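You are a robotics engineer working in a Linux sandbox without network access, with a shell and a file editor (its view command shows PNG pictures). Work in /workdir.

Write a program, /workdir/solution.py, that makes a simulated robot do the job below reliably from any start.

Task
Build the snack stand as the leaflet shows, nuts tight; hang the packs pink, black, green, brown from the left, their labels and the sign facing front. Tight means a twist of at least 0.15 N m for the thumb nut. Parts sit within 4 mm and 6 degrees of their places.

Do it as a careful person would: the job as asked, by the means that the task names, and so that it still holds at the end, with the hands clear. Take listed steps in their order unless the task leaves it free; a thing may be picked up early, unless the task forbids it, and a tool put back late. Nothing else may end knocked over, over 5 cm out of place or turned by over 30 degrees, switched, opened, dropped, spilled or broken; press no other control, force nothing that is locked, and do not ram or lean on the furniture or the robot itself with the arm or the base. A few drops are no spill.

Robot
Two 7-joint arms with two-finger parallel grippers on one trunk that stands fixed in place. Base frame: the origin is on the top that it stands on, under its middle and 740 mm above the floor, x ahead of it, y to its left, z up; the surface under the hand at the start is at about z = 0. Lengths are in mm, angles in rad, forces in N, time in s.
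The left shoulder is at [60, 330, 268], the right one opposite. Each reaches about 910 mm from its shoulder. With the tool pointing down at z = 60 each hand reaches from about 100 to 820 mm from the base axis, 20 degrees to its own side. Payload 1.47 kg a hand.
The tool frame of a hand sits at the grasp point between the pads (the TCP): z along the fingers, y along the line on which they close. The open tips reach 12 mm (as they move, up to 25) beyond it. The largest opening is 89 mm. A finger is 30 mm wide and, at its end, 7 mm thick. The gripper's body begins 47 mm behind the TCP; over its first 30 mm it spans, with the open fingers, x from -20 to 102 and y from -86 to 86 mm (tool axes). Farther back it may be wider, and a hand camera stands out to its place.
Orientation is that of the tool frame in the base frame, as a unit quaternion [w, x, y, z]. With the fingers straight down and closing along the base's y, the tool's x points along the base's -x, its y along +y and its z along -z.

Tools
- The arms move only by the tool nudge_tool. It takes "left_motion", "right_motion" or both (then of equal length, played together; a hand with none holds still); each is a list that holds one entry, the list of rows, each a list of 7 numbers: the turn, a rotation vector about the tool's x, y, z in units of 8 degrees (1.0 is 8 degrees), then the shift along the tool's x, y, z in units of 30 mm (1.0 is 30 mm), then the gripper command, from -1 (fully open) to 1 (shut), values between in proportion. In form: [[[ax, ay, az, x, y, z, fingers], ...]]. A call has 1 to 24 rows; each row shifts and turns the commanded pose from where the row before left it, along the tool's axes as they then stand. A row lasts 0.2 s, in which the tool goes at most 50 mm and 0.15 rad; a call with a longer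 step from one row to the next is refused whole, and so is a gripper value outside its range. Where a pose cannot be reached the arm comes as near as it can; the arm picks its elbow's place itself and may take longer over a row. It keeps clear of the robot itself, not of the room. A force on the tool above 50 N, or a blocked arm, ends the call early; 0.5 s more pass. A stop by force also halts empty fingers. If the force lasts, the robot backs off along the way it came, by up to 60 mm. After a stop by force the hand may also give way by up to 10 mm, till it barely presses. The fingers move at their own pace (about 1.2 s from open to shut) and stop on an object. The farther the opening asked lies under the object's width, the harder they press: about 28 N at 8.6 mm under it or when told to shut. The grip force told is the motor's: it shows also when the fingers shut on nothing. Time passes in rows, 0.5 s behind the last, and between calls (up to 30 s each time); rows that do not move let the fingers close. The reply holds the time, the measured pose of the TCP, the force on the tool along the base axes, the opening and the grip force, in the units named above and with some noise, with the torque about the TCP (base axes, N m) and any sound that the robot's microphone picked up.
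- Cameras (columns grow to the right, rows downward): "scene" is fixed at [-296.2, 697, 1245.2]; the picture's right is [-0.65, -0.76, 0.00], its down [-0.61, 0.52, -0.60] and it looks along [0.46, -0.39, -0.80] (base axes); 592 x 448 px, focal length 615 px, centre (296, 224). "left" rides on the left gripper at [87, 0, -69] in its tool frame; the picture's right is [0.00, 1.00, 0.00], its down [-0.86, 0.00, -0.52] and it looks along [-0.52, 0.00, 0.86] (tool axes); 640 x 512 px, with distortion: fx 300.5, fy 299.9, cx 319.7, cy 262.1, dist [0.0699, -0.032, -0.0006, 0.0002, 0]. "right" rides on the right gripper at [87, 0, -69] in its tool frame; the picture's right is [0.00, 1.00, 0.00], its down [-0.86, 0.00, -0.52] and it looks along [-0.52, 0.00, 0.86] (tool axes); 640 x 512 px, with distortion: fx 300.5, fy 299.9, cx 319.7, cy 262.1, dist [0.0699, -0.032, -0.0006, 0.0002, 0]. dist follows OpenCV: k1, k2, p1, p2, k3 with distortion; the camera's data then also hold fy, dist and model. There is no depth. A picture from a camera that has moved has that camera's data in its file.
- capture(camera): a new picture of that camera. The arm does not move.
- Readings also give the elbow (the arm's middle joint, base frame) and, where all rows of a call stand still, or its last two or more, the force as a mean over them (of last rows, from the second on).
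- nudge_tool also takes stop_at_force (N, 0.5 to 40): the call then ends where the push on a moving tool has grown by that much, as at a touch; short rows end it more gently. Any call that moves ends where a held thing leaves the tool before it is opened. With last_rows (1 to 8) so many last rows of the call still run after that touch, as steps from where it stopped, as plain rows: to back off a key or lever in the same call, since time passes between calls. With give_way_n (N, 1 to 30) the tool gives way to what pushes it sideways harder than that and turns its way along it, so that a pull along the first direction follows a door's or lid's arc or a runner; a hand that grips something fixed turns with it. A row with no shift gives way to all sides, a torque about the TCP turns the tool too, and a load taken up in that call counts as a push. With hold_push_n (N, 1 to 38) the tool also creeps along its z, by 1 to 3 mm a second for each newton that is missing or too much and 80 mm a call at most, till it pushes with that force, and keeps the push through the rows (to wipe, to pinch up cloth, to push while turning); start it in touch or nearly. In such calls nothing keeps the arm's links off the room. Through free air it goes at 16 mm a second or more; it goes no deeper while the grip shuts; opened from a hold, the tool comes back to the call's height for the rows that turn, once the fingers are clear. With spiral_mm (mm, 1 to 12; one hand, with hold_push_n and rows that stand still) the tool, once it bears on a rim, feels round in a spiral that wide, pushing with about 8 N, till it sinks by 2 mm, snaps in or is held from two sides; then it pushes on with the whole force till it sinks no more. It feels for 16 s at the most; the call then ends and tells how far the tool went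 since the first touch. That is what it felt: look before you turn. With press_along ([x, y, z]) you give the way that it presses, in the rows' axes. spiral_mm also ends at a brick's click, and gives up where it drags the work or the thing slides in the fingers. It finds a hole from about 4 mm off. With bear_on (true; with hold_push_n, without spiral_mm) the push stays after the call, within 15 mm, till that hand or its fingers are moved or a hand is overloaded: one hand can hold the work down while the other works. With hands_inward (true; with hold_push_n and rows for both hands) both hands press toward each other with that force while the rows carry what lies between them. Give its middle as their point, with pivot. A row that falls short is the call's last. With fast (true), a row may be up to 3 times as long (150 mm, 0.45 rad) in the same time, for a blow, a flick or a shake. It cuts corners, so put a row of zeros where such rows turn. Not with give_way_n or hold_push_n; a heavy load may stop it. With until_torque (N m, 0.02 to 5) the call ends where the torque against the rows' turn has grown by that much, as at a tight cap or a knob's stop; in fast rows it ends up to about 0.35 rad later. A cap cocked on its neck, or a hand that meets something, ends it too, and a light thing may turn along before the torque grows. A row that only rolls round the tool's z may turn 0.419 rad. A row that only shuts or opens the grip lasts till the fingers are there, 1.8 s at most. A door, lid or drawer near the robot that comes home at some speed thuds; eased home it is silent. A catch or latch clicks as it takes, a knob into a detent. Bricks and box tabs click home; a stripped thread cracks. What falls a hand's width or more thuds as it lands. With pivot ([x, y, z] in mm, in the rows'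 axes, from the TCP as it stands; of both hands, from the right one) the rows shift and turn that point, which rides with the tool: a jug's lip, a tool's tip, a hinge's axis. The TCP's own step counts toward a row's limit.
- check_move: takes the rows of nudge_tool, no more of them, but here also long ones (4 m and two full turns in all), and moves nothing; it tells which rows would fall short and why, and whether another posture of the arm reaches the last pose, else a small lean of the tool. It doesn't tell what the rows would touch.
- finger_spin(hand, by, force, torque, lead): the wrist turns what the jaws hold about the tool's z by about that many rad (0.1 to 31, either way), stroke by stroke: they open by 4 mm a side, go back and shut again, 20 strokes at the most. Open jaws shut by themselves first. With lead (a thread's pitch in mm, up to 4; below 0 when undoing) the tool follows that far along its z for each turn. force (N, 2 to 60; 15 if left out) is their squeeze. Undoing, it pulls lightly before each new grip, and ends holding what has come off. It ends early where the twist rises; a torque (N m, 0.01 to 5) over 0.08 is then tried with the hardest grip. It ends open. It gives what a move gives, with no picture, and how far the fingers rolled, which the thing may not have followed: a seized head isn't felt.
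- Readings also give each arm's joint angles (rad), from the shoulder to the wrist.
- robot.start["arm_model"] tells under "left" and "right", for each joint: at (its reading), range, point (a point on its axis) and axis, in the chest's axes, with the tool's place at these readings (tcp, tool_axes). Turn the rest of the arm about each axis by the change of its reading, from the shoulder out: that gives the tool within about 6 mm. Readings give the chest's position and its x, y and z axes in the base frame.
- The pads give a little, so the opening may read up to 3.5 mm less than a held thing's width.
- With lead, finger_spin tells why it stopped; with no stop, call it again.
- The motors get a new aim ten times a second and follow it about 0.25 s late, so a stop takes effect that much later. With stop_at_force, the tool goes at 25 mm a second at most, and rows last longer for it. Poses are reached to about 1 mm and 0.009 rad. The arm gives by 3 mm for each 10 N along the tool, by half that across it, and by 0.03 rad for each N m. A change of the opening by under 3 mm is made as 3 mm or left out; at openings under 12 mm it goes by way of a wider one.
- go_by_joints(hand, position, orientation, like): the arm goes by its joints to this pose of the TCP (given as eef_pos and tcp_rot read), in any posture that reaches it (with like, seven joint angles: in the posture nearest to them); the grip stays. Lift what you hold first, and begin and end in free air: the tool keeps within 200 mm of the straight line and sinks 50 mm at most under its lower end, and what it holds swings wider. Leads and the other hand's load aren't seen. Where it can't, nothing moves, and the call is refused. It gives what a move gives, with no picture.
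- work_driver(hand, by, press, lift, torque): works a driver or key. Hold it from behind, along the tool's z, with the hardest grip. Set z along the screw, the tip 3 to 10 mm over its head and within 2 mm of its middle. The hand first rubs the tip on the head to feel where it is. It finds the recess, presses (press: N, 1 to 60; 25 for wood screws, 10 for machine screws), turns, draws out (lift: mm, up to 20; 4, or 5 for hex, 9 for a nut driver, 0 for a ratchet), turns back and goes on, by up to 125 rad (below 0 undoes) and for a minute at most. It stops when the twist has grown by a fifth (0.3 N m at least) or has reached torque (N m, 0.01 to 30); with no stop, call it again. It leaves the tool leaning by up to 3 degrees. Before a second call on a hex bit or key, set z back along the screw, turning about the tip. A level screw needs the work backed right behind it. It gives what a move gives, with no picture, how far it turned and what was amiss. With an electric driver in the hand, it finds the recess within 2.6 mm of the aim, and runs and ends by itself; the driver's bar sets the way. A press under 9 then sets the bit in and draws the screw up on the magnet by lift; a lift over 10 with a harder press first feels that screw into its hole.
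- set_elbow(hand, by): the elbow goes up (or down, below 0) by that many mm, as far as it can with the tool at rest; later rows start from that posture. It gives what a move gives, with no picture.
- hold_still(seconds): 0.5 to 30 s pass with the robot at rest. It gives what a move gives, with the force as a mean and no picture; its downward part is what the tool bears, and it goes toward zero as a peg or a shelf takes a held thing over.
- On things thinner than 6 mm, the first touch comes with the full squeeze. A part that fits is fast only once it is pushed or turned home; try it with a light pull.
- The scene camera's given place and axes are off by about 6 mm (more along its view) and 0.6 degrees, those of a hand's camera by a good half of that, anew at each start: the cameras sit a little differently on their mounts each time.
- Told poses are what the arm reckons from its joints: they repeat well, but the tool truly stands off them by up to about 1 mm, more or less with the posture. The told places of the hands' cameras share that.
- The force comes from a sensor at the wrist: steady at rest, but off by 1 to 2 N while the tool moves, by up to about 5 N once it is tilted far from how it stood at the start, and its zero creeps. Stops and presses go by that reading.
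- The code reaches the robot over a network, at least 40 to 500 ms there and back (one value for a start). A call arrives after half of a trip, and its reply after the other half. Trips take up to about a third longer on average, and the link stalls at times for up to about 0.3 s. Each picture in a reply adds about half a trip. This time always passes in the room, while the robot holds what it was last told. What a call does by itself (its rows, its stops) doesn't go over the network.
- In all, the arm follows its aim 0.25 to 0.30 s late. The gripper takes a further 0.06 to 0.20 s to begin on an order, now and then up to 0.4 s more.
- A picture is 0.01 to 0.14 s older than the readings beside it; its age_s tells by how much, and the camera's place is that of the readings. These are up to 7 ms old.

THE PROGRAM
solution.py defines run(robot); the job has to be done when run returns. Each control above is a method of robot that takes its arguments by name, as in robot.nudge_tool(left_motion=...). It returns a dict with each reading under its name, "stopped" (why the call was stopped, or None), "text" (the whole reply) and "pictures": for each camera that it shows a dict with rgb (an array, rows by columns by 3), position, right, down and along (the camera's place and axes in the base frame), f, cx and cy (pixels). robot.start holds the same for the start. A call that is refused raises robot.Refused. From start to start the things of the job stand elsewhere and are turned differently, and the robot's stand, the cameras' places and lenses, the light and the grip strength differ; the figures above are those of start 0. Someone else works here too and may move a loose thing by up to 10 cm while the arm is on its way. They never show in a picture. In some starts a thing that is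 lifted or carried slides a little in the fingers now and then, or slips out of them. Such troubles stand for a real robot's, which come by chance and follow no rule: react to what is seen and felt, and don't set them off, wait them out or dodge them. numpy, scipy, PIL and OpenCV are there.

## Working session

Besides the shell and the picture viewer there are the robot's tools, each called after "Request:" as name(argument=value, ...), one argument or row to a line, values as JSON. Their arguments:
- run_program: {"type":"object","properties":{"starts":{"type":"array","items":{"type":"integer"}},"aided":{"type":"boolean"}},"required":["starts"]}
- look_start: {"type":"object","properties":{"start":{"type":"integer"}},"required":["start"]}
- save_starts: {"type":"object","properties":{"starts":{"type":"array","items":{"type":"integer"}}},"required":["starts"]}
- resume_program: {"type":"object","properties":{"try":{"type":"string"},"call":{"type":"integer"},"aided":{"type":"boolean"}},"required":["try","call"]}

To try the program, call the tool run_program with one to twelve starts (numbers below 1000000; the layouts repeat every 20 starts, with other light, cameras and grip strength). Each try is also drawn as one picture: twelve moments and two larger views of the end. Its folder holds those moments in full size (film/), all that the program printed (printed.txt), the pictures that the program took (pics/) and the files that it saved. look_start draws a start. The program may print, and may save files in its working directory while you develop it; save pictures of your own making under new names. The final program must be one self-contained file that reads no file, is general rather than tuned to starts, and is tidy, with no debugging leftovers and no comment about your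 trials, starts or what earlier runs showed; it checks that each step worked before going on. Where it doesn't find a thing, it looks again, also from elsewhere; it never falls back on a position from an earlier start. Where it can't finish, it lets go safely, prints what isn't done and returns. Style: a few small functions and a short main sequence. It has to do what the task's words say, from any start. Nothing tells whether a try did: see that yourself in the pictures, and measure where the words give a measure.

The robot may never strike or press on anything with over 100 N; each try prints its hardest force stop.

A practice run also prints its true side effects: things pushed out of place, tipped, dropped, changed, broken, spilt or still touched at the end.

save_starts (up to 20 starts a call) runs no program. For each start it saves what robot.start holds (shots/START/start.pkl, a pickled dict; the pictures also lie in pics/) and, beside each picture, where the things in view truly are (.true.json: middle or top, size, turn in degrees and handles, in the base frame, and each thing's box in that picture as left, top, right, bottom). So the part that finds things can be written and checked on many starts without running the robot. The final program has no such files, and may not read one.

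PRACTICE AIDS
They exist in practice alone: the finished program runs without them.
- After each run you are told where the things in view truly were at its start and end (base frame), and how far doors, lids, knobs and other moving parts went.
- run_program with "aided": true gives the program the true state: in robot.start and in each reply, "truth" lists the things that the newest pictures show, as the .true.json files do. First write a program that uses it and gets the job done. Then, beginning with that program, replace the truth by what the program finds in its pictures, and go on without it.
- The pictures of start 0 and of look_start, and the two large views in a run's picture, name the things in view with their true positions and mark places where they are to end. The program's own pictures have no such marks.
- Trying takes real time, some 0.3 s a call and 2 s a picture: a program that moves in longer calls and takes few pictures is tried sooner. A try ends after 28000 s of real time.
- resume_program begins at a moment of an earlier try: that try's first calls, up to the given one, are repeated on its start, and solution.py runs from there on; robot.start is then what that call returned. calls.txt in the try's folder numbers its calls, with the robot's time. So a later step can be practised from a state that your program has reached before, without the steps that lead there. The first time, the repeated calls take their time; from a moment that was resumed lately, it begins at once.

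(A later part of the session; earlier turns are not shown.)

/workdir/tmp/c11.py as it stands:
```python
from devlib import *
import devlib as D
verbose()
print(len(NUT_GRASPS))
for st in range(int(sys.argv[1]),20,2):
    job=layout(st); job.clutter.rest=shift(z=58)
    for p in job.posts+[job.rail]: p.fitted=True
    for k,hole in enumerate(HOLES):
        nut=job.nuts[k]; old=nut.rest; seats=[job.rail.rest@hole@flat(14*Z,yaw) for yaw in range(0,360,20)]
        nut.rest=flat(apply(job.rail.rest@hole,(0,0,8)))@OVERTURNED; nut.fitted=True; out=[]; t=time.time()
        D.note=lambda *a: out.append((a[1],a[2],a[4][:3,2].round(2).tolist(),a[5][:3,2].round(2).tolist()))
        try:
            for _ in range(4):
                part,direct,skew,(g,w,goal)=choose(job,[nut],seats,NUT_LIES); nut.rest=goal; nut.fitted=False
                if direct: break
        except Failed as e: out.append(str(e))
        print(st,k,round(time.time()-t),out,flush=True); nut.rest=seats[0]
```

```bash
cd /workdir && cat src/j_small.py && cat src/k_main.py
```

```text
# ---------------------------------------------------------------- nuts and hooks

TIGHT = 0.2  # N m: the twist that is asked for, with a margin for the sensor


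def settle(job, part):
    """Sets a small part down on what lies right under it: pictures tell its height less well than its place."""
    gaps = []
    for ground in (job.walls, job.board, job.base):
        points, (low, high) = apply(inv(ground.rest) @ part.rest, part.balls()[:, None, :3]), ground.bounds.swapaxes(0, 1)
        gaps += list((points - high)[((points > low) & (points < high))[..., :2].all(-1), 2])
    part.rest = shift(z=-min((gap for gap in gaps if abs(gap) < 3.8), default=0)) @ part.rest


def sightings(job, model, pictures, near, reach):
    """The scores and poses at which the pictures show a small part like the model, within that reach of a place."""
    seeds, found = [], []
    for spot in model.spots(pictures) + model.spots(pictures, 0.3):
        if norm(spot[:2, 3] - near[:2]) < reach and all(norm(spot[:3, 3] - seed) > 7 for seed in seeds):
            seeds.append(spot[:3, 3])
            levels = [0] + [top - 2 for ground, top in ((job.base, 22), (job.board, 30))
                            if ground.distance(seeds[-1] + top * Z) < 8]
            guesses = [shift(z=level) @ spot @ way for level in levels for way in model.ways]
            pose, score = best_fit(model, guesses, pictures, model.slack)
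            depth, across, _ = apply(inv(job.leaflet.rest) @ pose, model.core)
            if score > 0.2 and -8 < apply(pose, model.core)[2] < 70 and (depth < -12 or abs(across) > 215):
                found.append((score, pose))
    return found


def round_up(job, pictures, near=np.zeros(3), reach=np.inf):
    """Gives the loose nuts and hooks, the likeliest first, the places at which the pictures show them within that reach."""
    def rank(entry):
        middle = apply(entry[1], kind[0].core)
        letdowns = sum(norm(middle - place) < 15 for place in job.letdowns)
        return job.board.distance(middle, 999.0) / 2000 + letdowns / 4 - entry[0]

    for kind in (job.nuts, job.hooks):
        loose = [part for part in kind if not part.fitted]
        found = sightings(job, kind[0], pictures, near, reach + 15) if loose else []
        found += [(min(part.score, 0.5), part.rest) for part in loose
                  if part.rest is not None and norm(part.middle - near) > reach]
        found.sort(key=lambda entry: -entry[0])
        middles = [apply(pose, kind[0].core) for _, pose in found]
        found = [(score, pose) for k, (score, pose) in enumerate(found)
                 if all(norm(middles[k] - other) > (13 if score >= 0.5 else 22) for other in middles[:k])]
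        for part, (part.score, part.rest) in zip(loose, sorted(found, key=rank) + 4 * [(0.0, None)]):
            if part.rest is not None:
                settle(job, part)
                note("round up", part.name, part.middle.round(), part.rest, part.score)


def inspect(job, kind):
    """Looks at the likeliest loose part of a kind from close by, or for it anew. Gives those that it could measure."""
    first = next(part for part in kind if not part.fitted)
    for attempt in range(6):
        if first.rest is not None:
            near = first.middle
            round_up(job, look(job.left, near, yaws=np.array(AROUND) + 25 * attempt, count=3), near, 60)
            if measured := [part for part in kind if not part.fitted and part.score > 0.55]:
                return measured
            job.letdowns.append(near)
        if first.rest is None or attempt % 2:
            round_up(job, overview(job.left, 40 * attempt) + (overview(job.right, 40 * attempt) if attempt else []))
    raise Failed(f"a {first.name} is not to be found")


def offer(part, goal):
    """Carries a part to just beside its goal, where the camera sees both. Gives the picture."""
    (arm, grip), = part.grips.items()
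    poses = approach(goal @ inv(grip))
    if not any(arm.travel(frame(at=-aside * unit(poses[0][:3, 0] * (1, 1, 0))) @ poses[0], poses) for aside in (25, 12, 0)):
        raise Failed(f"there is no free way for the {part.name}")
    return regard(arm, part)


def choose(job, measured, seats, lies):
    """One of the measured parts and a plan for it: to a seat, else onto the posts' block, to be taken anew from there."""
    small = job.nuts + job.hooks + [job.walls]
    for skew, aim, part in itertools.product((0, 7, -7, 14, -14), ("seat", "upright", "lying", "as it is"), measured):
        stops = [job.board.rest @ shift(z=30) @ lie for lie in lies]
        stops = [stop for stop in stops if clearance(small, placed(stop, part.balls()), [part]).min() > 3]
        goals = {"seat": seats if skew == 0 else [], "upright": [stop for stop in stops if stop[2, 2] > 0.9],
                 "lying": [stop for stop in stops if stop[1, 2] > 0.8 and (part.middle[2] < 33 or part.rest[1, 2] < 0.7)],
                 "as it is": [stop for stop in stops if part.fitted and stop[:3, 2] @ part.rest[:3, 2] > 0.9]}[aim]
        if goals and (plan := plan_grasp(job.left, part, goals, skew)):
            note("plan", aim, skew, plan[1], part.rest @ plan[0], plan[2] @ plan[0])
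            return part, aim == "seat", skew, plan
    job.letdowns += [part.middle for part in measured]
    raise Failed(f"there is no room to grasp a {measured[0].name}")


def fetch(job, part, kind, seats, lies):
    """Takes a part that sits amiss, or a loose one of its kind, so that it can go to one of the seats: then its goal.

    A nut's faces look alike, so one that was set down on the way keeps the pose that it was given."""
    arm = job.left
    park(job.right)
    for stops in range(4):
        measured = [part] if part.fitted or stops and kind is job.nuts else inspect(job, kind)
        arm.grip(part.grasps[0][1] + SPARE)
        chosen, direct, skew, (grasp, width, part.goal) = choose(job, measured, seats, lies)
        part.rest, chosen.rest = chosen.rest, part.rest
        take(part, {arm: grasp @ turn(Z, skew)}, width, width + SPARE, (2, 2, 0.1, 1, 1, 3))
        part.grips[arm] = inv(grasp)
        carry(part, shift(z=24) @ part.pose, 4)
        arm.move(shift(z=max(30, 115 - arm.aim[2, 3])) @ arm.aim)
        if direct:
            return
        offer(part, part.goal)
        carry(part, shift(z=15) @ part.goal)
        lower(part, part.goal, 2.5)
        let_go(part, width + SPARE)
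    raise Failed(f"the {part.name} can't be turned as needed")


def set_nut(job, nut, hole):
    """Sets a nut on the stud in a hole of the rail, down to where the thread begins. One that sinks past it is upside down."""
    if nut.fitted and nut.middle[2] < job.rail.rest[2, 3] + 17:
        nut.rest = flat(nut.middle - 6 * Z) @ OVERTURNED
    if not nut.grips:
        fetch(job, nut, job.nuts, [job.rail.rest @ hole @ flat(14 * Z, yaw) for yaw in range(0, 360, 20)], NUT_LIES)
    pictures = offer(nut, nut.goal)
    job.rail.check(pictures, STANDING)
    post, _ = fit(Thing("post", [("any", [STUD])]), job.rail.rest @ hole @ shift(z=-172), pictures,
                  (0.5, 0.5, 0.1, 0.01, 0.01, 0.01), reaches=(4, 2.5, 2), spacing=1.5)
    seat = enter(nut, dither(flat(apply(post, (0, 0, 186)), yaw_of(nut.goal)), 0.9, 0.9), 7)
    let_go(nut, 36)
    verify(nut, seat, [job.left], (1, 1, 3, 2, 2, 0.1))


def run_down(arm):
    """Turns the nut in the hand down in short strokes, for the rail leaves little room, and gives the twist reached.

    Each stroke presses down, so that the loose post doesn't turn along."""
    def tool(angle, press=0.0):
        return shift(z=-press) @ start @ turn(Z, angle)

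    def reach_back(angle):
        arm.grip(33)
        arm.move(tool(angle))

    start, most = arm.aim, 0.0
    stroke = [(tool(-23), 0), (tool(-23, 4), 0), (tool(0, 4), 0), (tool(23, 4), 0),
              (tool(23), 0), (tool(23), 33), (tool(0), 33), (tool(-23), 33)]
    reach_back(-23)
    for _ in range(25):
        if play({arm: 3 * stroke}, until_torque=0.12):
            reach_back(-23)
            zero = arm.torque[2]
            play({arm: stroke[:2]})
            for angle in range(-19, 23, 4):
                arm.move(tool(angle, 4))
                if (most := max(most, arm.torque[2] - zero)) > 1.4 * TIGHT:
                    break
            arm.move(shift(z=4) @ arm.aim)
            if most > TIGHT:
                break
            reach_back(-23)
    reach_back(0)
    return most


def tighten(job, nut, hole):
    plate = job.rail.rest @ hole @ shift(z=8)
    arm = job.left if plate[1, 3] > job.rail.rest[1, 3] else job.right
    park(arm.other)
    grasp = grasp_at(np.r_[nut.rest[:2, 3], plate[2, 3] + 5], 26, yaw_of(plate) - 90 * np.sign(hole[1, 3]))
    take(nut, {arm: inv(nut.rest) @ grasp}, 25.6, 36, (2, 2, 0.3, 0.1, 0.1, 0.1), [turn(Z, 23), turn(Z, -23)])
    nut.grips = {}
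    most = run_down(arm)
    note("twist", most)
    arm.narrowest = -np.inf
    arm.move(shift(z=60) @ arm.aim, 12)
    verify(nut, flat(np.r_[nut.rest[:2, 3], plate[2, 3]]), [arm], (1.5, 1.5, 3, 1, 1, 0.1))
    if most <= TIGHT:
        raise Failed("a nut doesn't get tight")


def set_hook(job, hook, notch):
    """Sets a hook astride the rail beside its notch, then into the notch."""
    if not hook.grips:
        fetch(job, hook, job.hooks, [job.rail.rest @ notch], HOOK_LIES)
    job.rail.check(offer(hook, job.rail.rest @ notch), STANDING)
    beside = shift(0, -7 * np.sign(notch[1, 3]), 6)
    astride = enter(hook, dither(job.rail.rest @ notch @ beside @ shift(z=4), 1, 0, 7), 15) @ shift(z=-4)
    feel_height(hook, astride)
    carry(hook, shift(z=3) @ hook.pose)
    enter(hook, [goal for y in (0, 0.5) for goal in dither(astride @ inv(beside) @ shift(y=y), 0, 1, 7)], 6)
    let_go(hook, 24)
    verify(hook, job.rail.rest @ notch, [job.left], (1.5, 2, 2, 3, 3, 3), (3, 3, 3, 6, 8, 8))


# ---------------------------------------------------------------- packs

HOVERING = np.array([-84, 0, 59])
THREADING = ((-62, 0, 14), (-50, 0, 14), (-39, 0, 8), (-25.5, 0, 8))
HANGING = np.array([-25.5, 0, 2.7])


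def watch(job, pack, hook):
    """Measures a pack in the right hand and its hook with the left hand's camera, from behind the stand if it gets there."""
    yaws = np.array((-150, -135, 180, -120) if job.right.aim[1, 3] < pack.pose[1, 3] else (165, 180, -165, -150, -135))
    behind = yaws if job.rail.rest[0, 0] > 0 else 180 - yaws
    job.left.grip(14)
    pictures = regard(job.right, pack, look(job.left, pack.pose[:3, 3], 290, 55, np.r_[behind, 180 - behind], 1))
    with contextlib.suppress(Failed):  # from the front, the pack hides the hook
        hook.check(pictures, (2, 1, 0.5, 1, 2, 3))


def set_pack(job, pack, hook, notch):
    """The right hand threads a pack on a hook, unless it hangs there already."""
    def at(point):
        return frame(job.rail.rest[:3, :3], apply(hook.rest, point))

    arm, hook.rest = job.right, job.rail.rest @ notch
    if not pack.grips and norm((pack.rest - at(HANGING))[:3, 3]) > 25:
        park(job.left)
        if not (plan := plan_grasp(arm, pack, [at(HANGING)], rise=165, lead=frame(at=HOVERING - HANGING - 45 * Z))):
            raise Failed(f"there is no room to grasp the {pack.name}")
        take(pack, {arm: plan[0]}, 3.0, 20, (3, 1, 0.3, 0.3, 1, 3), [shift(z=165)])
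        carry(pack, shift(z=165) @ pack.pose, 10)
    if pack.grips:
        park(job.left)
        bring(pack, [at(HOVERING)], *(frame(at=point - HOVERING) for point in (THREADING[0], HANGING)))
        carry(pack, at(THREADING[0]), 5, stop_at_force=3)
        watch(job, pack, hook)
        carry(pack, at(THREADING[0]))
        if any(carry(pack, at(point), 2, stop_at_force=3) for point in THREADING[1:]) \
                or lower(pack, at(HANGING - 8 * Z), 3) < 2:
            for point in (*THREADING[::-1], HOVERING):
                carry(pack, at(point))
            raise Failed(f"the {pack.name} missed its hook")
        let_go(pack, 14)
    verify(pack, at(HANGING), [job.left], (6, 2, 2, 4, 4, 6), (15, 6, 5, 12, 12, 25))


# ---------------------------------------------------------------- the main sequence

def draw_back(arm):
    """Frees a hand that has no proper hold. What is still caught in its fingers is first lowered till it bears."""
    if arm.asked == 0:
        if arm.width > 1.5:
            arm.move(shift(z=min(0, 30 - arm.aim[2, 3])) @ arm.aim, 4, stop_at_force=3)
        arm.narrowest = -np.inf
        arm.grip(max(14, arm.width + SPARE))
    if arm.aim[2, 3] < 400:
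        arm.move(shift(z=60) @ arm.aim, 5, stop_at_force=10)


def put_back(part):
    """Takes a held part back to where it came from."""
    if len(part.grips) > 1 and part.origin[:3, 0] @ part.pose[:3, 0] < 0:
        part.origin = part.origin @ turn(Z, 180)
    above = shift(z=60) @ part.origin
    if len(part.grips) > 1:
        carry(part, shift(z=max(0, (part.pose - above)[2, 3])) @ above)
    else:
        bring(part, [above], inv(above) @ part.origin)
    for arm in part.grips:
        regard(arm, part)
    carry(part, above)
    with contextlib.suppress(Failed):
        enter(part, dither(part.origin, 1, 0, 7), 7)
    lower(part, part.origin, 3)
    let_go(part, max(14, max(arm.width for arm in part.grips) + SPARE))


def recover(job, part, keep):
    """After a mishap: backs the hands off and, unless the part stays in hand, looks where things are now."""
    for arm in job.arms:
        if arm not in part.grips:
            draw_back(arm)
    if part.grips:
        carry(part, shift(z=45) @ part.pose, 4, stop_at_force=12)
    if part.grips and not keep:
        put_back(part)
    if not part.grips:
        park(*job.arms)
        survey(job)


def persist(job, step, part, *arguments):
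    """Does a step, and tries it again after a mishap."""
    for attempt in range(6):
        try:
            if attempt:
                recover(job, part, keep=attempt % 3 > 0)
            elif not job.surveys:
                survey(job)
            return step(job, part, *arguments)
        except job.troubles as trouble:
            print(f"{part.name}: {trouble}")
    raise Failed(f"the {part.name} could not be fitted")


def steps(job):
    yield from ((set_post, post, socket) for post, socket in zip(job.posts, SOCKETS))
    yield set_rail, job.rail
    yield from ((set_nut, nut, hole) for nut, hole in zip(job.nuts, HOLES))
    yield from ((tighten, nut, hole) for nut, hole in zip(job.nuts, HOLES))
    yield from ((set_hook, hook, notch) for hook, notch in zip(job.hooks, NOTCHES))
    yield from ((set_pack, *trio) for trio in zip(job.packs, job.hooks, NOTCHES))
    yield set_sign, job.sign


def withdraw(job):
    """Sets down what a hand still holds, and takes the hands away."""
    for part in (part for part in job.parts if part.grips):
        with contextlib.suppress(*job.troubles):
            put_back(part)
    for arm in job.arms:
        with contextlib.suppress(*job.troubles):
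            draw_back(arm)
            park(arm)


def run(robot):
    job = Job(robot)
    to_do = list(steps(job))
    try:
        while to_do:
            persist(job, *to_do[0])
            del to_do[0]
    except Exception as trouble:
        print(f"Stopped: {trouble}. Not done:", ", ".join(f"{step.__name__} ({part.name})" for step, part, *_ in to_do))
    withdraw(job)
```

```bash
cd /workdir && cat src/h_hands.py src/f_parts.py
```

```text
# ---------------------------------------------------------------- taking, carrying and letting go

IN_HAND = np.array([1.5, 0.4, 1.5, 1.0, 3, 1.0])
SPARE = 10.0


def grasp_at(point, width, yaw=0.0, pitch=0.0):
    """The tool pose that has the middle of its fingertips at the point, when the jaws are that far apart."""
    return pointing(point, yaw, pitch) @ shift(z=-tip_reach(width))


def pinches(height, face, width, yaws, pitches, spared=()):
    """Ways to pinch a part about a height on its z, by a face (half width, half height): cost, width and the tool's pose."""
    patch = np.array(list(itertools.product(np.linspace(-face[0], face[0], 9), [0], np.linspace(-face[1], face[1], 9))))
    found = []
    for pitch, aside, depth in itertools.product(pitches, range(-12, 13, 3), np.arange(-4.5, 10, 1.5)):
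        pad = pointing((0, 0, 0), 0, pitch) @ shift(aside, 0, depth)
        x, _, z = apply(inv(pad), patch).T
        share = np.mean((np.abs(x) < 14) & (z < 0))
        if share > 0.25 and all(abs(x) > 19 or z > 3 for x, _, z in (apply(inv(pad), (0, 0, up - height)) for up in spared)):
            tool = pad @ shift(z=-tip_reach(width))
            found += [(1 / share + abs(aside) / 10, width, flat(height * Z, yaw) @ tool) for yaw in yaws]
    return found


def leaning(tools):
    """For each tool pose, a cost for its lean; infinite where that is too much."""
    lean = np.degrees(np.arccos(np.clip(-tools[:, 2, 2], -1, 1)))
    return np.where((lean < 57) & (np.abs(tools[:, 2, 1]) < 0.55), lean / 12, np.inf)


def crowding(arm, part, tools, widths):
    """For each tool pose at a part, a cost for its lean and the open hand's lack of room; infinite where it won't do."""
    others, costs = [thing for thing in arm.room if thing is not part and thing.name != "clutter"], leaning(tools)
    hands = {width: hand_balls(width + SPARE) for width in set(widths)}
    balls = np.array([placed(tool, hands[width]) for tool, width in zip(tools, widths)])
    costs[apart(balls, np.vstack([arm.chain.column, arm.other.chain.column])) < 4] = np.inf
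    for height in (-0.5, 5, 12, 25, 45, 70):
        left = np.isfinite(costs)
        if left.any():
            gaps = clearance(others, balls[left] + (0, 0, height, 0)).min(1)
            costs[left] += np.where(gaps > 0.9, 0.1 * np.maximum(0, 5 - gaps) ** 2 * (height > 0), np.inf)
    return costs


def approach(pose):
    """The poses by which a hand comes to a grasp: high over it, just short of it, and there."""
    return shift(z=max(45, 98 - pose[2, 3])) @ pose, shift(z=25) @ pose, pose


def plan_grasp(arm, part, goals, skew=0.0, rise=0.0, lead=np.eye(4)):
    """A good grasp with which the arm can bring the part to one of the goals: the grasp, its width and that goal.

    With skew the hand comes turned by so many degrees, and the jaws set the part square.
    The part has to rise by so much as it is taken, and the lead, a pose in the goal's frame, has to be in reach too."""
    def reaches(tool, rise=0.0):
        key, (high, *rest) = tuple(np.round(tool[:3] / (0.1, 0.1, 0.1, 60)).flat), approach(tool)
        if key not in hopeless and not len(arm.choices(high, rest + [shift(z=rise) @ tool], 0.06)):
            hopeless.add(key)
        return key not in hopeless

    costs, widths, grasps = map(np.array, zip(*part.grasps))
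    tools, hopeless = part.rest @ grasps @ turn(Z, skew), set()
    costs += sum(6 * (norm(((tools - missed) / (1, 1, 1, 30)).reshape(-1, 16)) < 1) for missed in part.misses)
    usable = np.isfinite(leaning(tools) + np.min([leaning(goal @ grasps) for goal in goals], 0))
    order = np.flatnonzero(usable)[np.argsort((costs + leaning(tools))[usable])]
    for batch in (order[first:first + 300] for first in range(0, len(order), 300)):
        totals = costs[batch] + crowding(arm, part, tools[batch], widths[batch])
        for k in filter(lambda k: reaches(tools[k], rise), batch[np.argsort(totals)[:np.isfinite(totals).sum()]]):
            ends = crowding(arm, part, np.array(goals) @ grasps[k], [widths[k]] * len(goals))
            for j in np.argsort(ends, kind="stable")[:np.isfinite(ends).sum()]:
                if reaches(goals[j] @ grasps[k]) and reaches(goals[j] @ lead @ grasps[k]):
                    return grasps[k], widths[k], goals[j]
    return None


def take(part, grasps, width, opening, slack, later=()):
    """Grips the part with each of these hands at its grasp (in the part's frame), after a last look from above."""
    part.rest, seen = part.pose, {}
    for arm, grasp in grasps.items():
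        arm.grip(opening)
        high, *rest = approach(part.rest @ grasp)
        if not arm.travel(high, rest + [part.rest @ change @ grasp for change in later]):
            part.misses.append(rest[-1])
            raise Failed(f"the {arm.side} hand can't reach the {part.name}")
    for arm, grasp in grasps.items():
        part.check([arm.capture()], slack, frame(part.rest[:3, :3].T, part.core))
        seen[arm] = approach(part.rest @ grasp)
    if not any(move({arm: poses[k] for arm, poses in seen.items()}, step, stop_at_force=6) for k, step in ((1, 5), (2, 3))):
        play({arm: [(arm.aim, 0)] for arm in grasps})
        if all(-2 < arm.width - width < 2 for arm in grasps):
            part.origin = part.origin if part.grips else part.rest
            for arm, grasp in grasps.items():
                part.grips[arm], arm.narrowest = inv(grasp), width - 2
            return
        play({arm: [(arm.aim, opening)] for arm in grasps})
    part.misses += [poses[2] for poses in seen.values()]
    move({arm: poses[0] for arm, poses in seen.items()}, 12)
    raise Failed(f"the {part.name} was missed")


def carry(part, goal, step=20.0, **options):
    """Moves the hands that hold the part so that it goes straight to the goal."""
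    start, part.fitted = part.pose, False
    count = max(stages(arm.aim, goal @ inv(start) @ arm.aim, step, step / 5) for arm in part.grips)
    return play({arm: [(pose @ inv(start) @ arm.aim, arm.asked) for pose in between(start, goal, count)]
                 for arm in part.grips}, **options)


def bring(part, goals, *then):
    """Takes a part in one hand through free air to the first of the goals that works; the moves after it are in its frame."""
    (arm, grip), = part.grips.items()
    if not any(arm.travel(goal @ inv(grip), [goal @ change @ inv(grip) for change in then], upright=True) for goal in goals):
        raise Failed(f"there is no free way for the {part.name}")


def actual(part, arm=None):
    """Where a held part is, by the measured place of (one of) its hands."""
    arm = arm or next(iter(part.grips))
    return arm.here @ part.grips[arm]


def regard(arm, part, pictures=None):
    """Measures how the part sits in the hand, also where it has slid. Gives the pictures."""
    pictures, about, held = pictures or [arm.capture()], inv(part.grips[arm]), actual(part, arm)
    pose, score = fit(part, held, pictures, IN_HAND, about, (5, 3, 2, 2))
    note(part.name, "in hand", pose, score, untwist(inv(held @ about) @ pose @ about))
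    if score < 0.7:
        slid = [held @ about @ twist((x, 0, z, 0, angle, 0)) @ inv(about)
                for x in (-5, 0, 5) for z in (-4, 0, 4, 8, 12) for angle in (-12, 0, 12)]
        near, fair = fit(part, held, pictures, 2 * IN_HAND, about)
        far, best = best_fit(part, slid, pictures, 2 * IN_HAND, about)
        note(part.name, "slid?", far, fair, best, untwist(inv(held @ about) @ far @ about))
        if max(fair, best) > score + 0.15:
            pose = far if best > fair + 0.08 else near
    part.grips[arm] = inv(arm.here) @ pose
    return pictures


def regard_together(part):
    """Measures a long part in two hands; where these disagree, from the pose that suits both. Gives each hand's pictures."""
    held, views = actual(part), {arm: regard(arm, part) for arm in part.grips}
    if norm(np.subtract(*(actual(part, arm)[:3, 3] for arm in views))) > 7:
        pose, _ = best_fit(part, dither(held, 0, 8, 9), sum(views.values(), []), (2, 5, 0.5, 0.3, 2, 1))
        note(part.name, "together", pose, _)
        for arm, pictures in views.items():
            part.grips[arm] = inv(arm.here) @ pose
            regard(arm, part, pictures)
    return views


def lower(part, goal, force):
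    """Lowers a held part to the goal, or till it bears with that force. Tells how far over the goal it then is."""
    end = shift(z=-0.55 * force) @ goal
    carry(part, end, np.clip(norm((end - part.pose)[:3, 3]) / 23, 1, 5), stop_at_force=force)
    return actual(part)[2, 3] - goal[2, 3]


def feel_height(part, rest):
    """Lowers a part onto something where it would have that pose at rest. The touch tells how deep it sits in the hand."""
    (arm, _), = part.grips.items()
    error = lower(part, shift(z=-4) @ rest, 3) - 4
    note("felt", error)
    part.grips[arm] = inv(arm.here) @ shift(z=-error) @ actual(part)


def enter(part, goals, depth):
    """Tries one goal after the other, each that deep in an opening, till the part goes in. Gives the one that worked."""
    for goal in goals:
        carry(part, shift(z=max(depth + 2, (part.pose - goal)[2, 3])) @ goal)
        left = lower(part, goal, 3.5)
        note("enter", left)
        if left < depth / 2:
            return goal
        carry(part, shift(z=3) @ part.pose)
    raise Failed(f"the {part.name} doesn't go in")


def press_home(part, seat, force):
    left = lower(part, seat, force)
    note("home", left)
    if abs(left) > 4.5:
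        raise Failed(f"the {part.name} doesn't go home")


def dither(goal, x, y, count=13):
    """Poses to try in turn: the goal, then others by steps of x and y along its axes."""
    steps = itertools.product(range(-4, 5) if x else [0], range(-4, 5) if y else [0])
    return [goal @ shift(i * x, j * y) for i, j in sorted(steps, key=norm)[:count]]


def let_go(part, opening, away=60.0):
    """Opens the hands that hold the part and raises them."""
    hands, part.rest, part.grips = list(part.grips), actual(part), {}
    for arm in hands:
        arm.narrowest = -np.inf
    play({arm: [(arm.aim, opening)] for arm in hands})
    move({arm: shift(z=away) @ arm.aim for arm in hands}, 12)


def verify(part, seat, arms, slack, limits=(3, 3, 3, 6, 6, 6)):
    """Checks that pictures show the part at its seat, if need be from other sides. Seen near it, it counts as fitted."""
    for attempt in range(3):
        part.rest, part.fitted, yaws = seat, False, np.array(AROUND) + 30 * attempt
        pictures = look(arms[0], part.middle, 280, 45, yaws) if attempt else [arm.capture() for arm in arms]
        with contextlib.suppress(Failed):
            part.check(pictures, slack)
            part.fitted = True
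            if (np.abs(untwist(inv(seat) @ part.rest)) < limits).all():
                return
    raise Failed(f"the {part.name} doesn't sit as it should")


# ---------------------------------------------------------------- the parts (x to the back, y to the left, z up)

SOCKETS = [shift(22.5, y, 36) for y in (190, -190)]
HOLES = [shift(0, y, 0) for y in (190, -190)]
NOTCHES = [shift(0, y, 2.7) for y in (129, 43, -43, -129)]
SLOT = shift(20.55, 0, 8)
POST_STANDS = [shift(0, y, 4) for y in (32, -32)]

SOCKET = [("any", [disc(0, 0, 0, 13)]), ("dark", [disc(0, 0, 0.1, 8.1)])]
BASE = [("teak", [box(-55, 55, -215, 215, 0, 22)]), ("dark", mirrored(disc(22.5, 190, 36, 8.1)))]
BOARD = [("pine", [box(-246, 21, -65, 65, 0, 4), box(-21, 21, -65, 65, 4, 30), box(-67, -61, -60, 60, 4, 30),
                   box(-142, -136, -60, 60, 4, 30)])]
STUD = joined(rod((0, 0, 172), (0, 0, 190.5), 3), disc(0, 0, 193, 2.1))
POST = [("any", [rod((0, 0, 0), (0, 0, 172), 8), STUD]), ("any", [disc(0, 0, 172.1, 8)])]
RAIL_BLOCKS = [box(-2.9, 2.9, -34, 34, 0, 28)] + mirrored(
    box(-2.9, 2.9, 52, 120, 0, 28), box(-2.9, 2.9, 138, 170, 0, 28), box(-13.8, 13.8, 170, 205.8, 0, 8),
    box(15.4, 25.7, 148, 166, 0, 30), box(2.9, 15.4, 148, 166, 0, 8))
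RAIL = [("white", [box(-2.9, 2.9, -170, 170, 0, 22), *RAIL_BLOCKS]), ("light", [lid(block) for block in RAIL_BLOCKS]),
        ("dark", mirrored(disc(0, 190, 8.1, 3.4)))]
SIGN = [("orange", [box(-2, 2, -161, 161, 0, 90)])]
NUT = [("dark", [rod((0, 0, 0), (0, 0, 12), 12.8)]), ("black", [disc(0, 0, 12.1, 3), disc(0, 0, -0.1, 3)])]
OVERTURNED = shift(z=12) @ turn(X, 180)
CHEEK = joined(box(3.7, 7.3, -8.3, 8.3, 3, 19.3), box(5.6, 7.3, -8.3, 8.3, 0, 19.3))
PRONG = [rod((-7.3, 0, 7.9), (-41, 0, 7.9), 1.4, 10), rod((-41, 0, 7.9), (-50, 0, 14.2), 1.4, 10)]
HOOK = [("red", [box(-7.3, 7.3, -8.3, 8.3, 19.3, 30.6)] + mirrored(CHEEK, flip=(-1, 1, 1))), ("any", PRONG)]
LEAFLET = [("white", [box(0, 3, -210, 210, 0, 297)])]
WALLS = [(None, [box(-200, 900, -900, 900, -100, 0), box(680, 900, -900, 900, 0, 1200), box(430, 900, -900, 900, 730, 1200),
                 box(-65, 60, -55, 55, 0, 130), box(-60, 40, -35, 35, 0, 800), box(-80, 160, -70, 70, 760, 1100)])]


def pack_shape(paint):
    """A pack, from the middle of the hole in its header."""
    return [(paint, [box(-1.5, 1.5, -37.7, 37.7, -21, 11.5)]), ("any", [rod((-0.1, 0, 0), (0.1, 0, 0), 6.7)]),
            (None, [joined(box(-1, 1, -37, 37, -133, -23), box(-17, 17, -30, 30, -125, -60))])]
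```

```bash
cd /workdir && (./py tmp/c11.py 0 > tmp/c1a.txt & ./py tmp/c11.py 1 > tmp/c1b.txt; wait); sort -n tmp/c1a.txt tmp/c1b.txt | sed -E 's/\[-?[0-9][^]]*\],? ?//g'
```

```text
0 0 0 [('lying', 0, ), ('seat', 0, )]
0 1 1 [('lying', 0, ), ('seat', 0, )]
1 0 2 [('as it is', 0, ), 'there is no room to grasp a thumb nut']
1 1 2 [('as it is', 0, ), 'there is no room to grasp a thumb nut']
2 0 2 [('as it is', 0, ), 'there is no room to grasp a thumb nut']
2 1 2 [('as it is', 0, ), 'there is no room to grasp a thumb nut']
3 0 1 [('as it is', 0, ), 'there is no room to grasp a thumb nut']
3 1 1 [('as it is', 0, ), 'there is no room to grasp a thumb nut']
4 0 2 [('as it is', 0, ), 'there is no room to grasp a thumb nut']
4 1 2 [('as it is', 0, ), 'there is no room to grasp a thumb nut']
5 0 2 [('as it is', 0, ), 'there is no room to grasp a thumb nut']
5 1 2 [('as it is', 0, ), 'there is no room to grasp a thumb nut']
6 0 2 [('as it is', 0, ), 'there is no room to grasp a thumb nut']
6 1 2 [('as it is', 0, ), 'there is no room to grasp a thumb nut']
7 0 2 [('as it is', 0, ), 'there is no room to grasp a thumb nut']
7 1 2 [('as it is', 0, ), 'there is no room to grasp a thumb nut']
8 0 2 [('as it is', 0, ), 'there is no room to grasp a thumb nut']
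8 1 2 [('as it is', 0, ), 'there is no room to grasp a thumb nut']
9 0 2 [('as it is', 0, ), 'there is no room to grasp a thumb nut']
9 1 2 [('as it is', 0, ), 'there is no room to grasp a thumb nut']
10 0 2 [('as it is', 0, ), 'there is no room to grasp a thumb nut']
10 1 1 [('as it is', 0, ), 'there is no room to grasp a thumb nut']
11 0 1 [('as it is', 0, ), 'there is no room to grasp a thumb nut']
11 1 2 [('as it is', 0, ), 'there is no room to grasp a thumb nut']
12 0 1 [('as it is', 0, ), 'there is no room to grasp a thumb nut']
12 1 1 [('as it is', 0, ), 'there is no room to grasp a thumb nut']
13 0 0 [('lying', 0, ), ('seat', 0, )]
13 1 0 [('lying', 0, ), ('seat', 0, )]
14 0 2 [('as it is', 0, ), 'there is no room to grasp a thumb nut']
14 1 2 [('as it is', 0, ), 'there is no room to grasp a thumb nut']
15 0 1 [('as it is', 0, ), 'there is no room to grasp a thumb nut']
15 1 2 [('as it is', 0, ), 'there is no room to grasp a thumb nut']
16 0 2 [('as it is', 0, ), 'there is no room to grasp a thumb nut']
16 1 2 [('as it is', 0, ), 'there is no room to grasp a thumb nut']
17 0 2 [('as it is', 0, ), 'there is no room to grasp a thumb nut']
17 1 2 [('as it is', 0, ), 'there is no room to grasp a thumb nut']
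18 0 1 [('as it is', 0, ), 'there is no room to grasp a thumb nut']
18 1 2 [('as it is', 0, ), 'there is no room to grasp a thumb nut']
19 0 2 [('as it is', 0, ), 'there is no room to grasp a thumb nut']
19 1 2 [('as it is', 0, ), 'there is no room to grasp a thumb nut']
9324
9324
```

```bash
cd /workdir && cat src/g_find.py; sed -n 1,90p src/i_job.py; cat tmp/c1a.txt | head -5
```

```text
# ---------------------------------------------------------------- finding the parts

LEVEL = (15, 15, 0.03, 0.01, 0.01, 5)
AROUND = (-90, 90, 0, 180, -135, 135, -45, 45)
BOTH_WAYS = (np.eye(4), turn(Z, 180))
HOOK_LIES = [turn(Z, yaw) @ shift(z=height) @ lie @ shift(z=-15.3) for yaw in range(0, 360, 30) for lie, height in (
    (np.eye(4), 15.3), (turn(X, 90), 8.3), (turn(X, -90), 8.3), (turn(Y, 90), 7.3), (turn(X, 180), 15.3))]
ON_RIM = shift(z=12.8) @ turn(Y, 90) @ shift(z=-6)
NUT_LIES = [lie @ turn(Z, spin) for lie in (np.eye(4), OVERTURNED, flat(-58 * Y, 90) @ ON_RIM) for spin in range(0, 360, 20)]
OVERVIEWS = {"left": (((320, 170), 20), ((330, 280), 130), ((330, 290), -90)),
             "right": (((330, -60), 0), ((330, -280), -90), ((350, -220), 180))}


class Part(Thing):
    """A thing to look for: at which heights and how long its paint shows, and the ways in which it may lie there."""

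    def __init__(self, name, shape, heights=(), lengths=(0, 0), ways=(), slack=LEVEL, grasps=()):
        super().__init__(name, shape)
        self.heights, self.lengths, self.ways, self.slack = heights, lengths, ways, slack
        self.grasps, self.origin, self.goal, self.misses, self.score = grasps, None, None, [], 0.0
        corners = np.vstack([solid.corners for solid in shape[0][1]])
        self.core = (corners.min(0) + corners.max(0)) / 2

    @property
    def middle(self):
        return apply(self.pose, self.core)

    def spots(self, pictures, share=0.52):
        return blobs(pictures, self.shape[0][0], self.heights, self.lengths, share)

    def spot(self, pictures):
        """Takes its pose from the pictures, if they show it, and tells whether they do."""
        for share in (0.52, 0.3):
            guesses = [spot @ way for spot in self.spots(pictures, share) for way in self.ways]
            pose, score = best_fit(self, guesses, pictures, self.slack)
            note(self.name, "spot", len(guesses), pose, score)
            if score > 0.48:
                rivals = [pose @ inv(self.ways[0]) @ way for way in self.ways[:2]]
                self.rest, _ = best_fit(self, rivals, pictures, self.slack)
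                return True
        return False

    def check(self, pictures, slack, about=np.eye(4)):
        """Refines its pose from the pictures, which have to show it where it was."""
        pose, score = fit(self, self.rest, pictures, slack, about, (10, 6, 4, 2.5, 2))
        note(self.name, "check", pose, score, untwist(inv(self.rest) @ pose))
        if score < 0.42:
            raise Failed(f"the {self.name} is not where it was")
        self.rest = pose


def wall_foot(picture):
    """The y, on the safe side, at which the table's tint gives way to that of the wall on the right."""
    ys = np.arange(-500.0, -800, -3)
    pixels = picture.pixels([[(x, y, 0) for y in ys] for x in range(300, 660, 5)])
    red, _, blue = sample(picture.even + 0.01, pixels).T
    warmth, free = red / blue, sample(mask_of(picture, "white"), pixels).T[1]
    votes = ((warmth[4:] - warmth[:-4] > 0.08) * free[4:] * free[:-4]).sum(1)
    return ys[2 + np.convolve(votes, np.ones(3), "same").argmax()] + 14 if votes.max() > 10 else -530.0


def look(arm, target, distance=230.0, lean=25.0, yaws=AROUND, count=2):
    """Pictures of the target from different sides; from farther off and lower down where the arm can't get so near."""
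    taken = {}
    for (farther, lower_down), yaw in itertools.product(((0, 0), (60, 15)), yaws):
        if len(taken) < count and all(abs(wrap(yaw - other)) > 80 for other in taken) \
                and arm.travel(viewing(target, distance + farther, yaw, lean + lower_down)):
            taken[yaw] = arm.capture()
    return list(taken.values())


def park(*arms):
    """Takes arms out of the way. One that is hemmed in waits for the other."""
    def parked(arm):
        side = np.sign(arm.chain.points[0][1])
        pose = pointing((160, 330 * side, 600), -120 * side)
        return norm((arm.aim - pose)[:3, 3]) < 10 or arm.travel(pose)

    for arm in arms:
        if not (parked(arm) or arm.other.asked > 0 and parked(arm.other) and parked(arm)):
            raise Failed(f"the {arm.side} arm finds no free way back")


def overview(arm, turned=0.0):
    """Pictures of the arm's half of the table. The first ones also tell how the camera sits on the hand."""
    arm.grip(89)
    pictures = [picture for (x, y), yaw in OVERVIEWS[arm.side] for picture in look(
        arm, (x, y, 0), 470, 0, yaw + turned + np.array([0, 30, -30, 60, -60]), 1)]
    if arm.mount is MOUNT and len(pictures) > 1:
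        arm.grip(14)
        arm.mount = calibrate([pictures[-1], arm.capture()], pictures)
        arm.grip(89)
    park(arm)
    return pictures


# ---------------------------------------------------------------- the job

STANDING = (2.5, 1.5, 0.3, 0.05, 0.5, 0.4)
POST_GRASPS = [(abs(wrap(yaw)) / 200, 16.0, grasp_at((0, 0, 143), 16, yaw, pitch) @ shift(z=-back)) for yaw in range(0, 360, 30)
               for pitch, back in ((0, 0), (-15, 0), (15, 0), (-30, 0), (-45, 0), (-45, 5))]
NUT_GRASPS = pinches(6, (3.5, 5.5), 25.6, range(0, 360, 20), range(-36, 37, 12)) + [
    (4.0, 25.6, grasp_at(6 * Z, 25.6, yaw, pitch * side) @ shift(aside * side, 0, depth))  # to its rim, and from there
    for yaw in range(0, 360, 20) for side in (1, -1) for pitch, aside, depth in ((135, -12, 1.5), (45, 0, -0.7))]
HOOK_GRASPS = (pinches(24, (7, 6.5), 16.6, (0, 180), range(-135, 136, 15))
               + pinches(23, (8, 7.5), 14.6, (90, -90), range(-135, 136, 15), [7.9]))
HOOK_WAYS = [shift(z=2 + 3 * (lie[2, 2] > 0.5)) @ lie for lie in HOOK_LIES]
NUT_WAYS = dither(shift(z=2), 7, 7, 9) + [flat(2 * Z, yaw) @ ON_RIM for yaw in range(0, 180, 30)]
PACK_WAYS = [flat(136.5 * Z, yaw) for yaw in range(-45, 46, 15)]
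PACK_GRASPS = [(0.5 + side / 2 + (7 - depth) / 2, 3.0,
                shift(0, 25 * side, -depth) @ turn(X, -lean * side) @ grasp_at((0, 0, 0), 3, yaw))
               for side in (1, -1) for lean in range(0, 41, 5) for yaw in (90, -90) for depth in (7, 3, -1)]


class Job:
    """The two arms and all that stands around them."""

    def __init__(self, robot):
        self.base = Part("base", BASE, [20], (380, 470), BOTH_WAYS)
        self.board = Part("parts board", BOARD, [4], (240, 320), [way @ turn(Z, 90) @ shift(112) for way in BOTH_WAYS])
        self.rail = Part("rail", RAIL, [30], (360, 470), [shift(0, y, 14) @ way for y in (0, -20, 20) for way in BOTH_WAYS])
        self.sign = Part("sign", SIGN, [85], (250, 440), dither(shift(z=5), 0, 15, 7), (15, 15, 0.1, 0.01, 3, 5))
        self.leaflet = Part("leaflet", LEAFLET, [10], (400, 650), [shift(x, y, 6) @ turn(Y, 30) for x in (-95, -70)
                                                                   for y in (-60, -40, -20, 0)], (20, 20, 1, 1, 2, 3))
        self.posts = [Part("post", POST, grasps=POST_GRASPS) for _ in SOCKETS]
        self.nuts = [Part("thumb nut", NUT, [12], (16, 40), NUT_WAYS, (6, 6, 3, 8, 8, 1), NUT_GRASPS) for _ in HOLES]
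        self.hooks = [Part("hook", HOOK, [10, 20, 30], (8, 38), HOOK_WAYS, (8, 8, 8, 15, 15, 15), HOOK_GRASPS)
                      for _ in NOTCHES]
        self.packs = [Part(paint + " pack", pack_shape(paint), [143], (55, 100), PACK_WAYS, (8, 8, 1, 1, 1, 8), PACK_GRASPS)
                      for paint in ("pink", "black", "green", "brown")]
        self.side_wall = Thing("side wall", [(None, [box(-500, 900, -400, 0, 0, 1200)])])
        self.clutter = Thing("clutter", [(None, [box(130, 680, -700, 700, -300, 0)])], shift(z=202))
        self.walls = Thing("walls", WALLS, np.eye(4))
        self.room = [self.walls, self.side_wall, self.clutter, self.base, self.board, self.rail, self.sign,
                     self.leaflet, *self.posts, *self.nuts, *self.hooks, *self.packs]
        self.parts = [*self.posts, self.rail, *self.nuts, *self.hooks, *self.packs, self.sign]
        self.letdowns, self.surveys, self.troubles, reading = [], 0, (Failed, robot.Refused), dict(robot.start)
        self.left, self.right = self.arms = [Arm(robot, side, reading, self.room) for side in ("left", "right")]
        self.left.other, self.right.other = self.right, self.left
        self.side_wall.rest = shift(y=wall_foot(Picture(reading["pictures"]["right"], self.right.pose[:3, 3], 89, MOUNT)))


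def lettering(sign, pictures):
    """How strongly print shows on the sign's front, in the picture that has the best view of it."""
    row, found = apply(sign.rest, [[(-2, y, z) for z in range(52, 75, 3)] for y in range(-90, 91)]), []
    for picture in pictures:
        pixels = picture.pixels(row)
        if apply(inv(sign.rest), picture.pose[:3, 3])[0] < -50 and sample(mask_of(picture, "orange"), pixels)[..., 1].all():
            bright = sample(picture.even, pixels).mean((1, 2))
            found.append(np.std(bright[5:] - bright[:-5]) / bright.mean())
    return max(found, default=np.inf)


def search(parts, views):
    """Takes one set of pictures after the other till each of the parts has a place. Gives the last set."""
    for pictures in views:
        parts = [part for part in parts if not part.fitted and not part.spot(pictures) and part.rest is None]
        if not parts:
            return pictures
    raise Failed(f"the {parts[0].name} is not to be seen")


def table_views(job):
    for _ in range(4):
        job.surveys += 1
        yield overview(job.left, 25 * job.surveys - 25) + overview(job.right, 25 * job.surveys - 25)


def tray_views(job, pictures):
    """Close pictures of the packs, wherever the wide ones show their paints."""
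    for turned in (0, 20, -20, 45):
        spots = [spot[:3, 3] for pack in job.packs if not pack.fitted for spot in pack.spots(pictures)
                 if spot[1, 3] < job.base.rest[1, 3] - 230]
        if spots:
            middle = np.mean(spots, 0) + 130 * Z
            yield look(job.right, middle, 280 + turned, 40, turned + np.array([180, 0, 150, 30, -150, -30]))
        pictures = overview(job.right, turned + 15)
        yield pictures


def survey(job):
    """Finds the parts on the table. What is already built goes with the base."""
    before, sign, job.clutter.rest = job.base.rest, job.sign.rest, shift(z=202)
    pictures = search((job.base, job.board, job.rail, job.sign, job.leaflet), table_views(job))
9324
0 0 0 [('lying', 0, [-0.12, 0.7, -0.71], [0.04, 0.71, -0.71]), ('seat', 0, [-0.04, -0.81, -0.59], [-0.18, -0.56, -0.81])]
0 1 1 [('lying', 0, [-0.12, -0.7, -0.71], [0.04, 0.71, -0.71]), ('seat', 0, [-0.04, -0.81, -0.59], [-0.36, -0.46, -0.81])]
2 0 2 [('as it is', 0, [-0.12, 0.7, -0.71], [-0.12, 0.7, -0.71]), 'there is no room to grasp a thumb nut']
2 1 2 [('as it is', 0, [-0.35, -0.61, -0.71], [-0.35, 0.61, -0.71]), 'there is no room to grasp a thumb nut']
```

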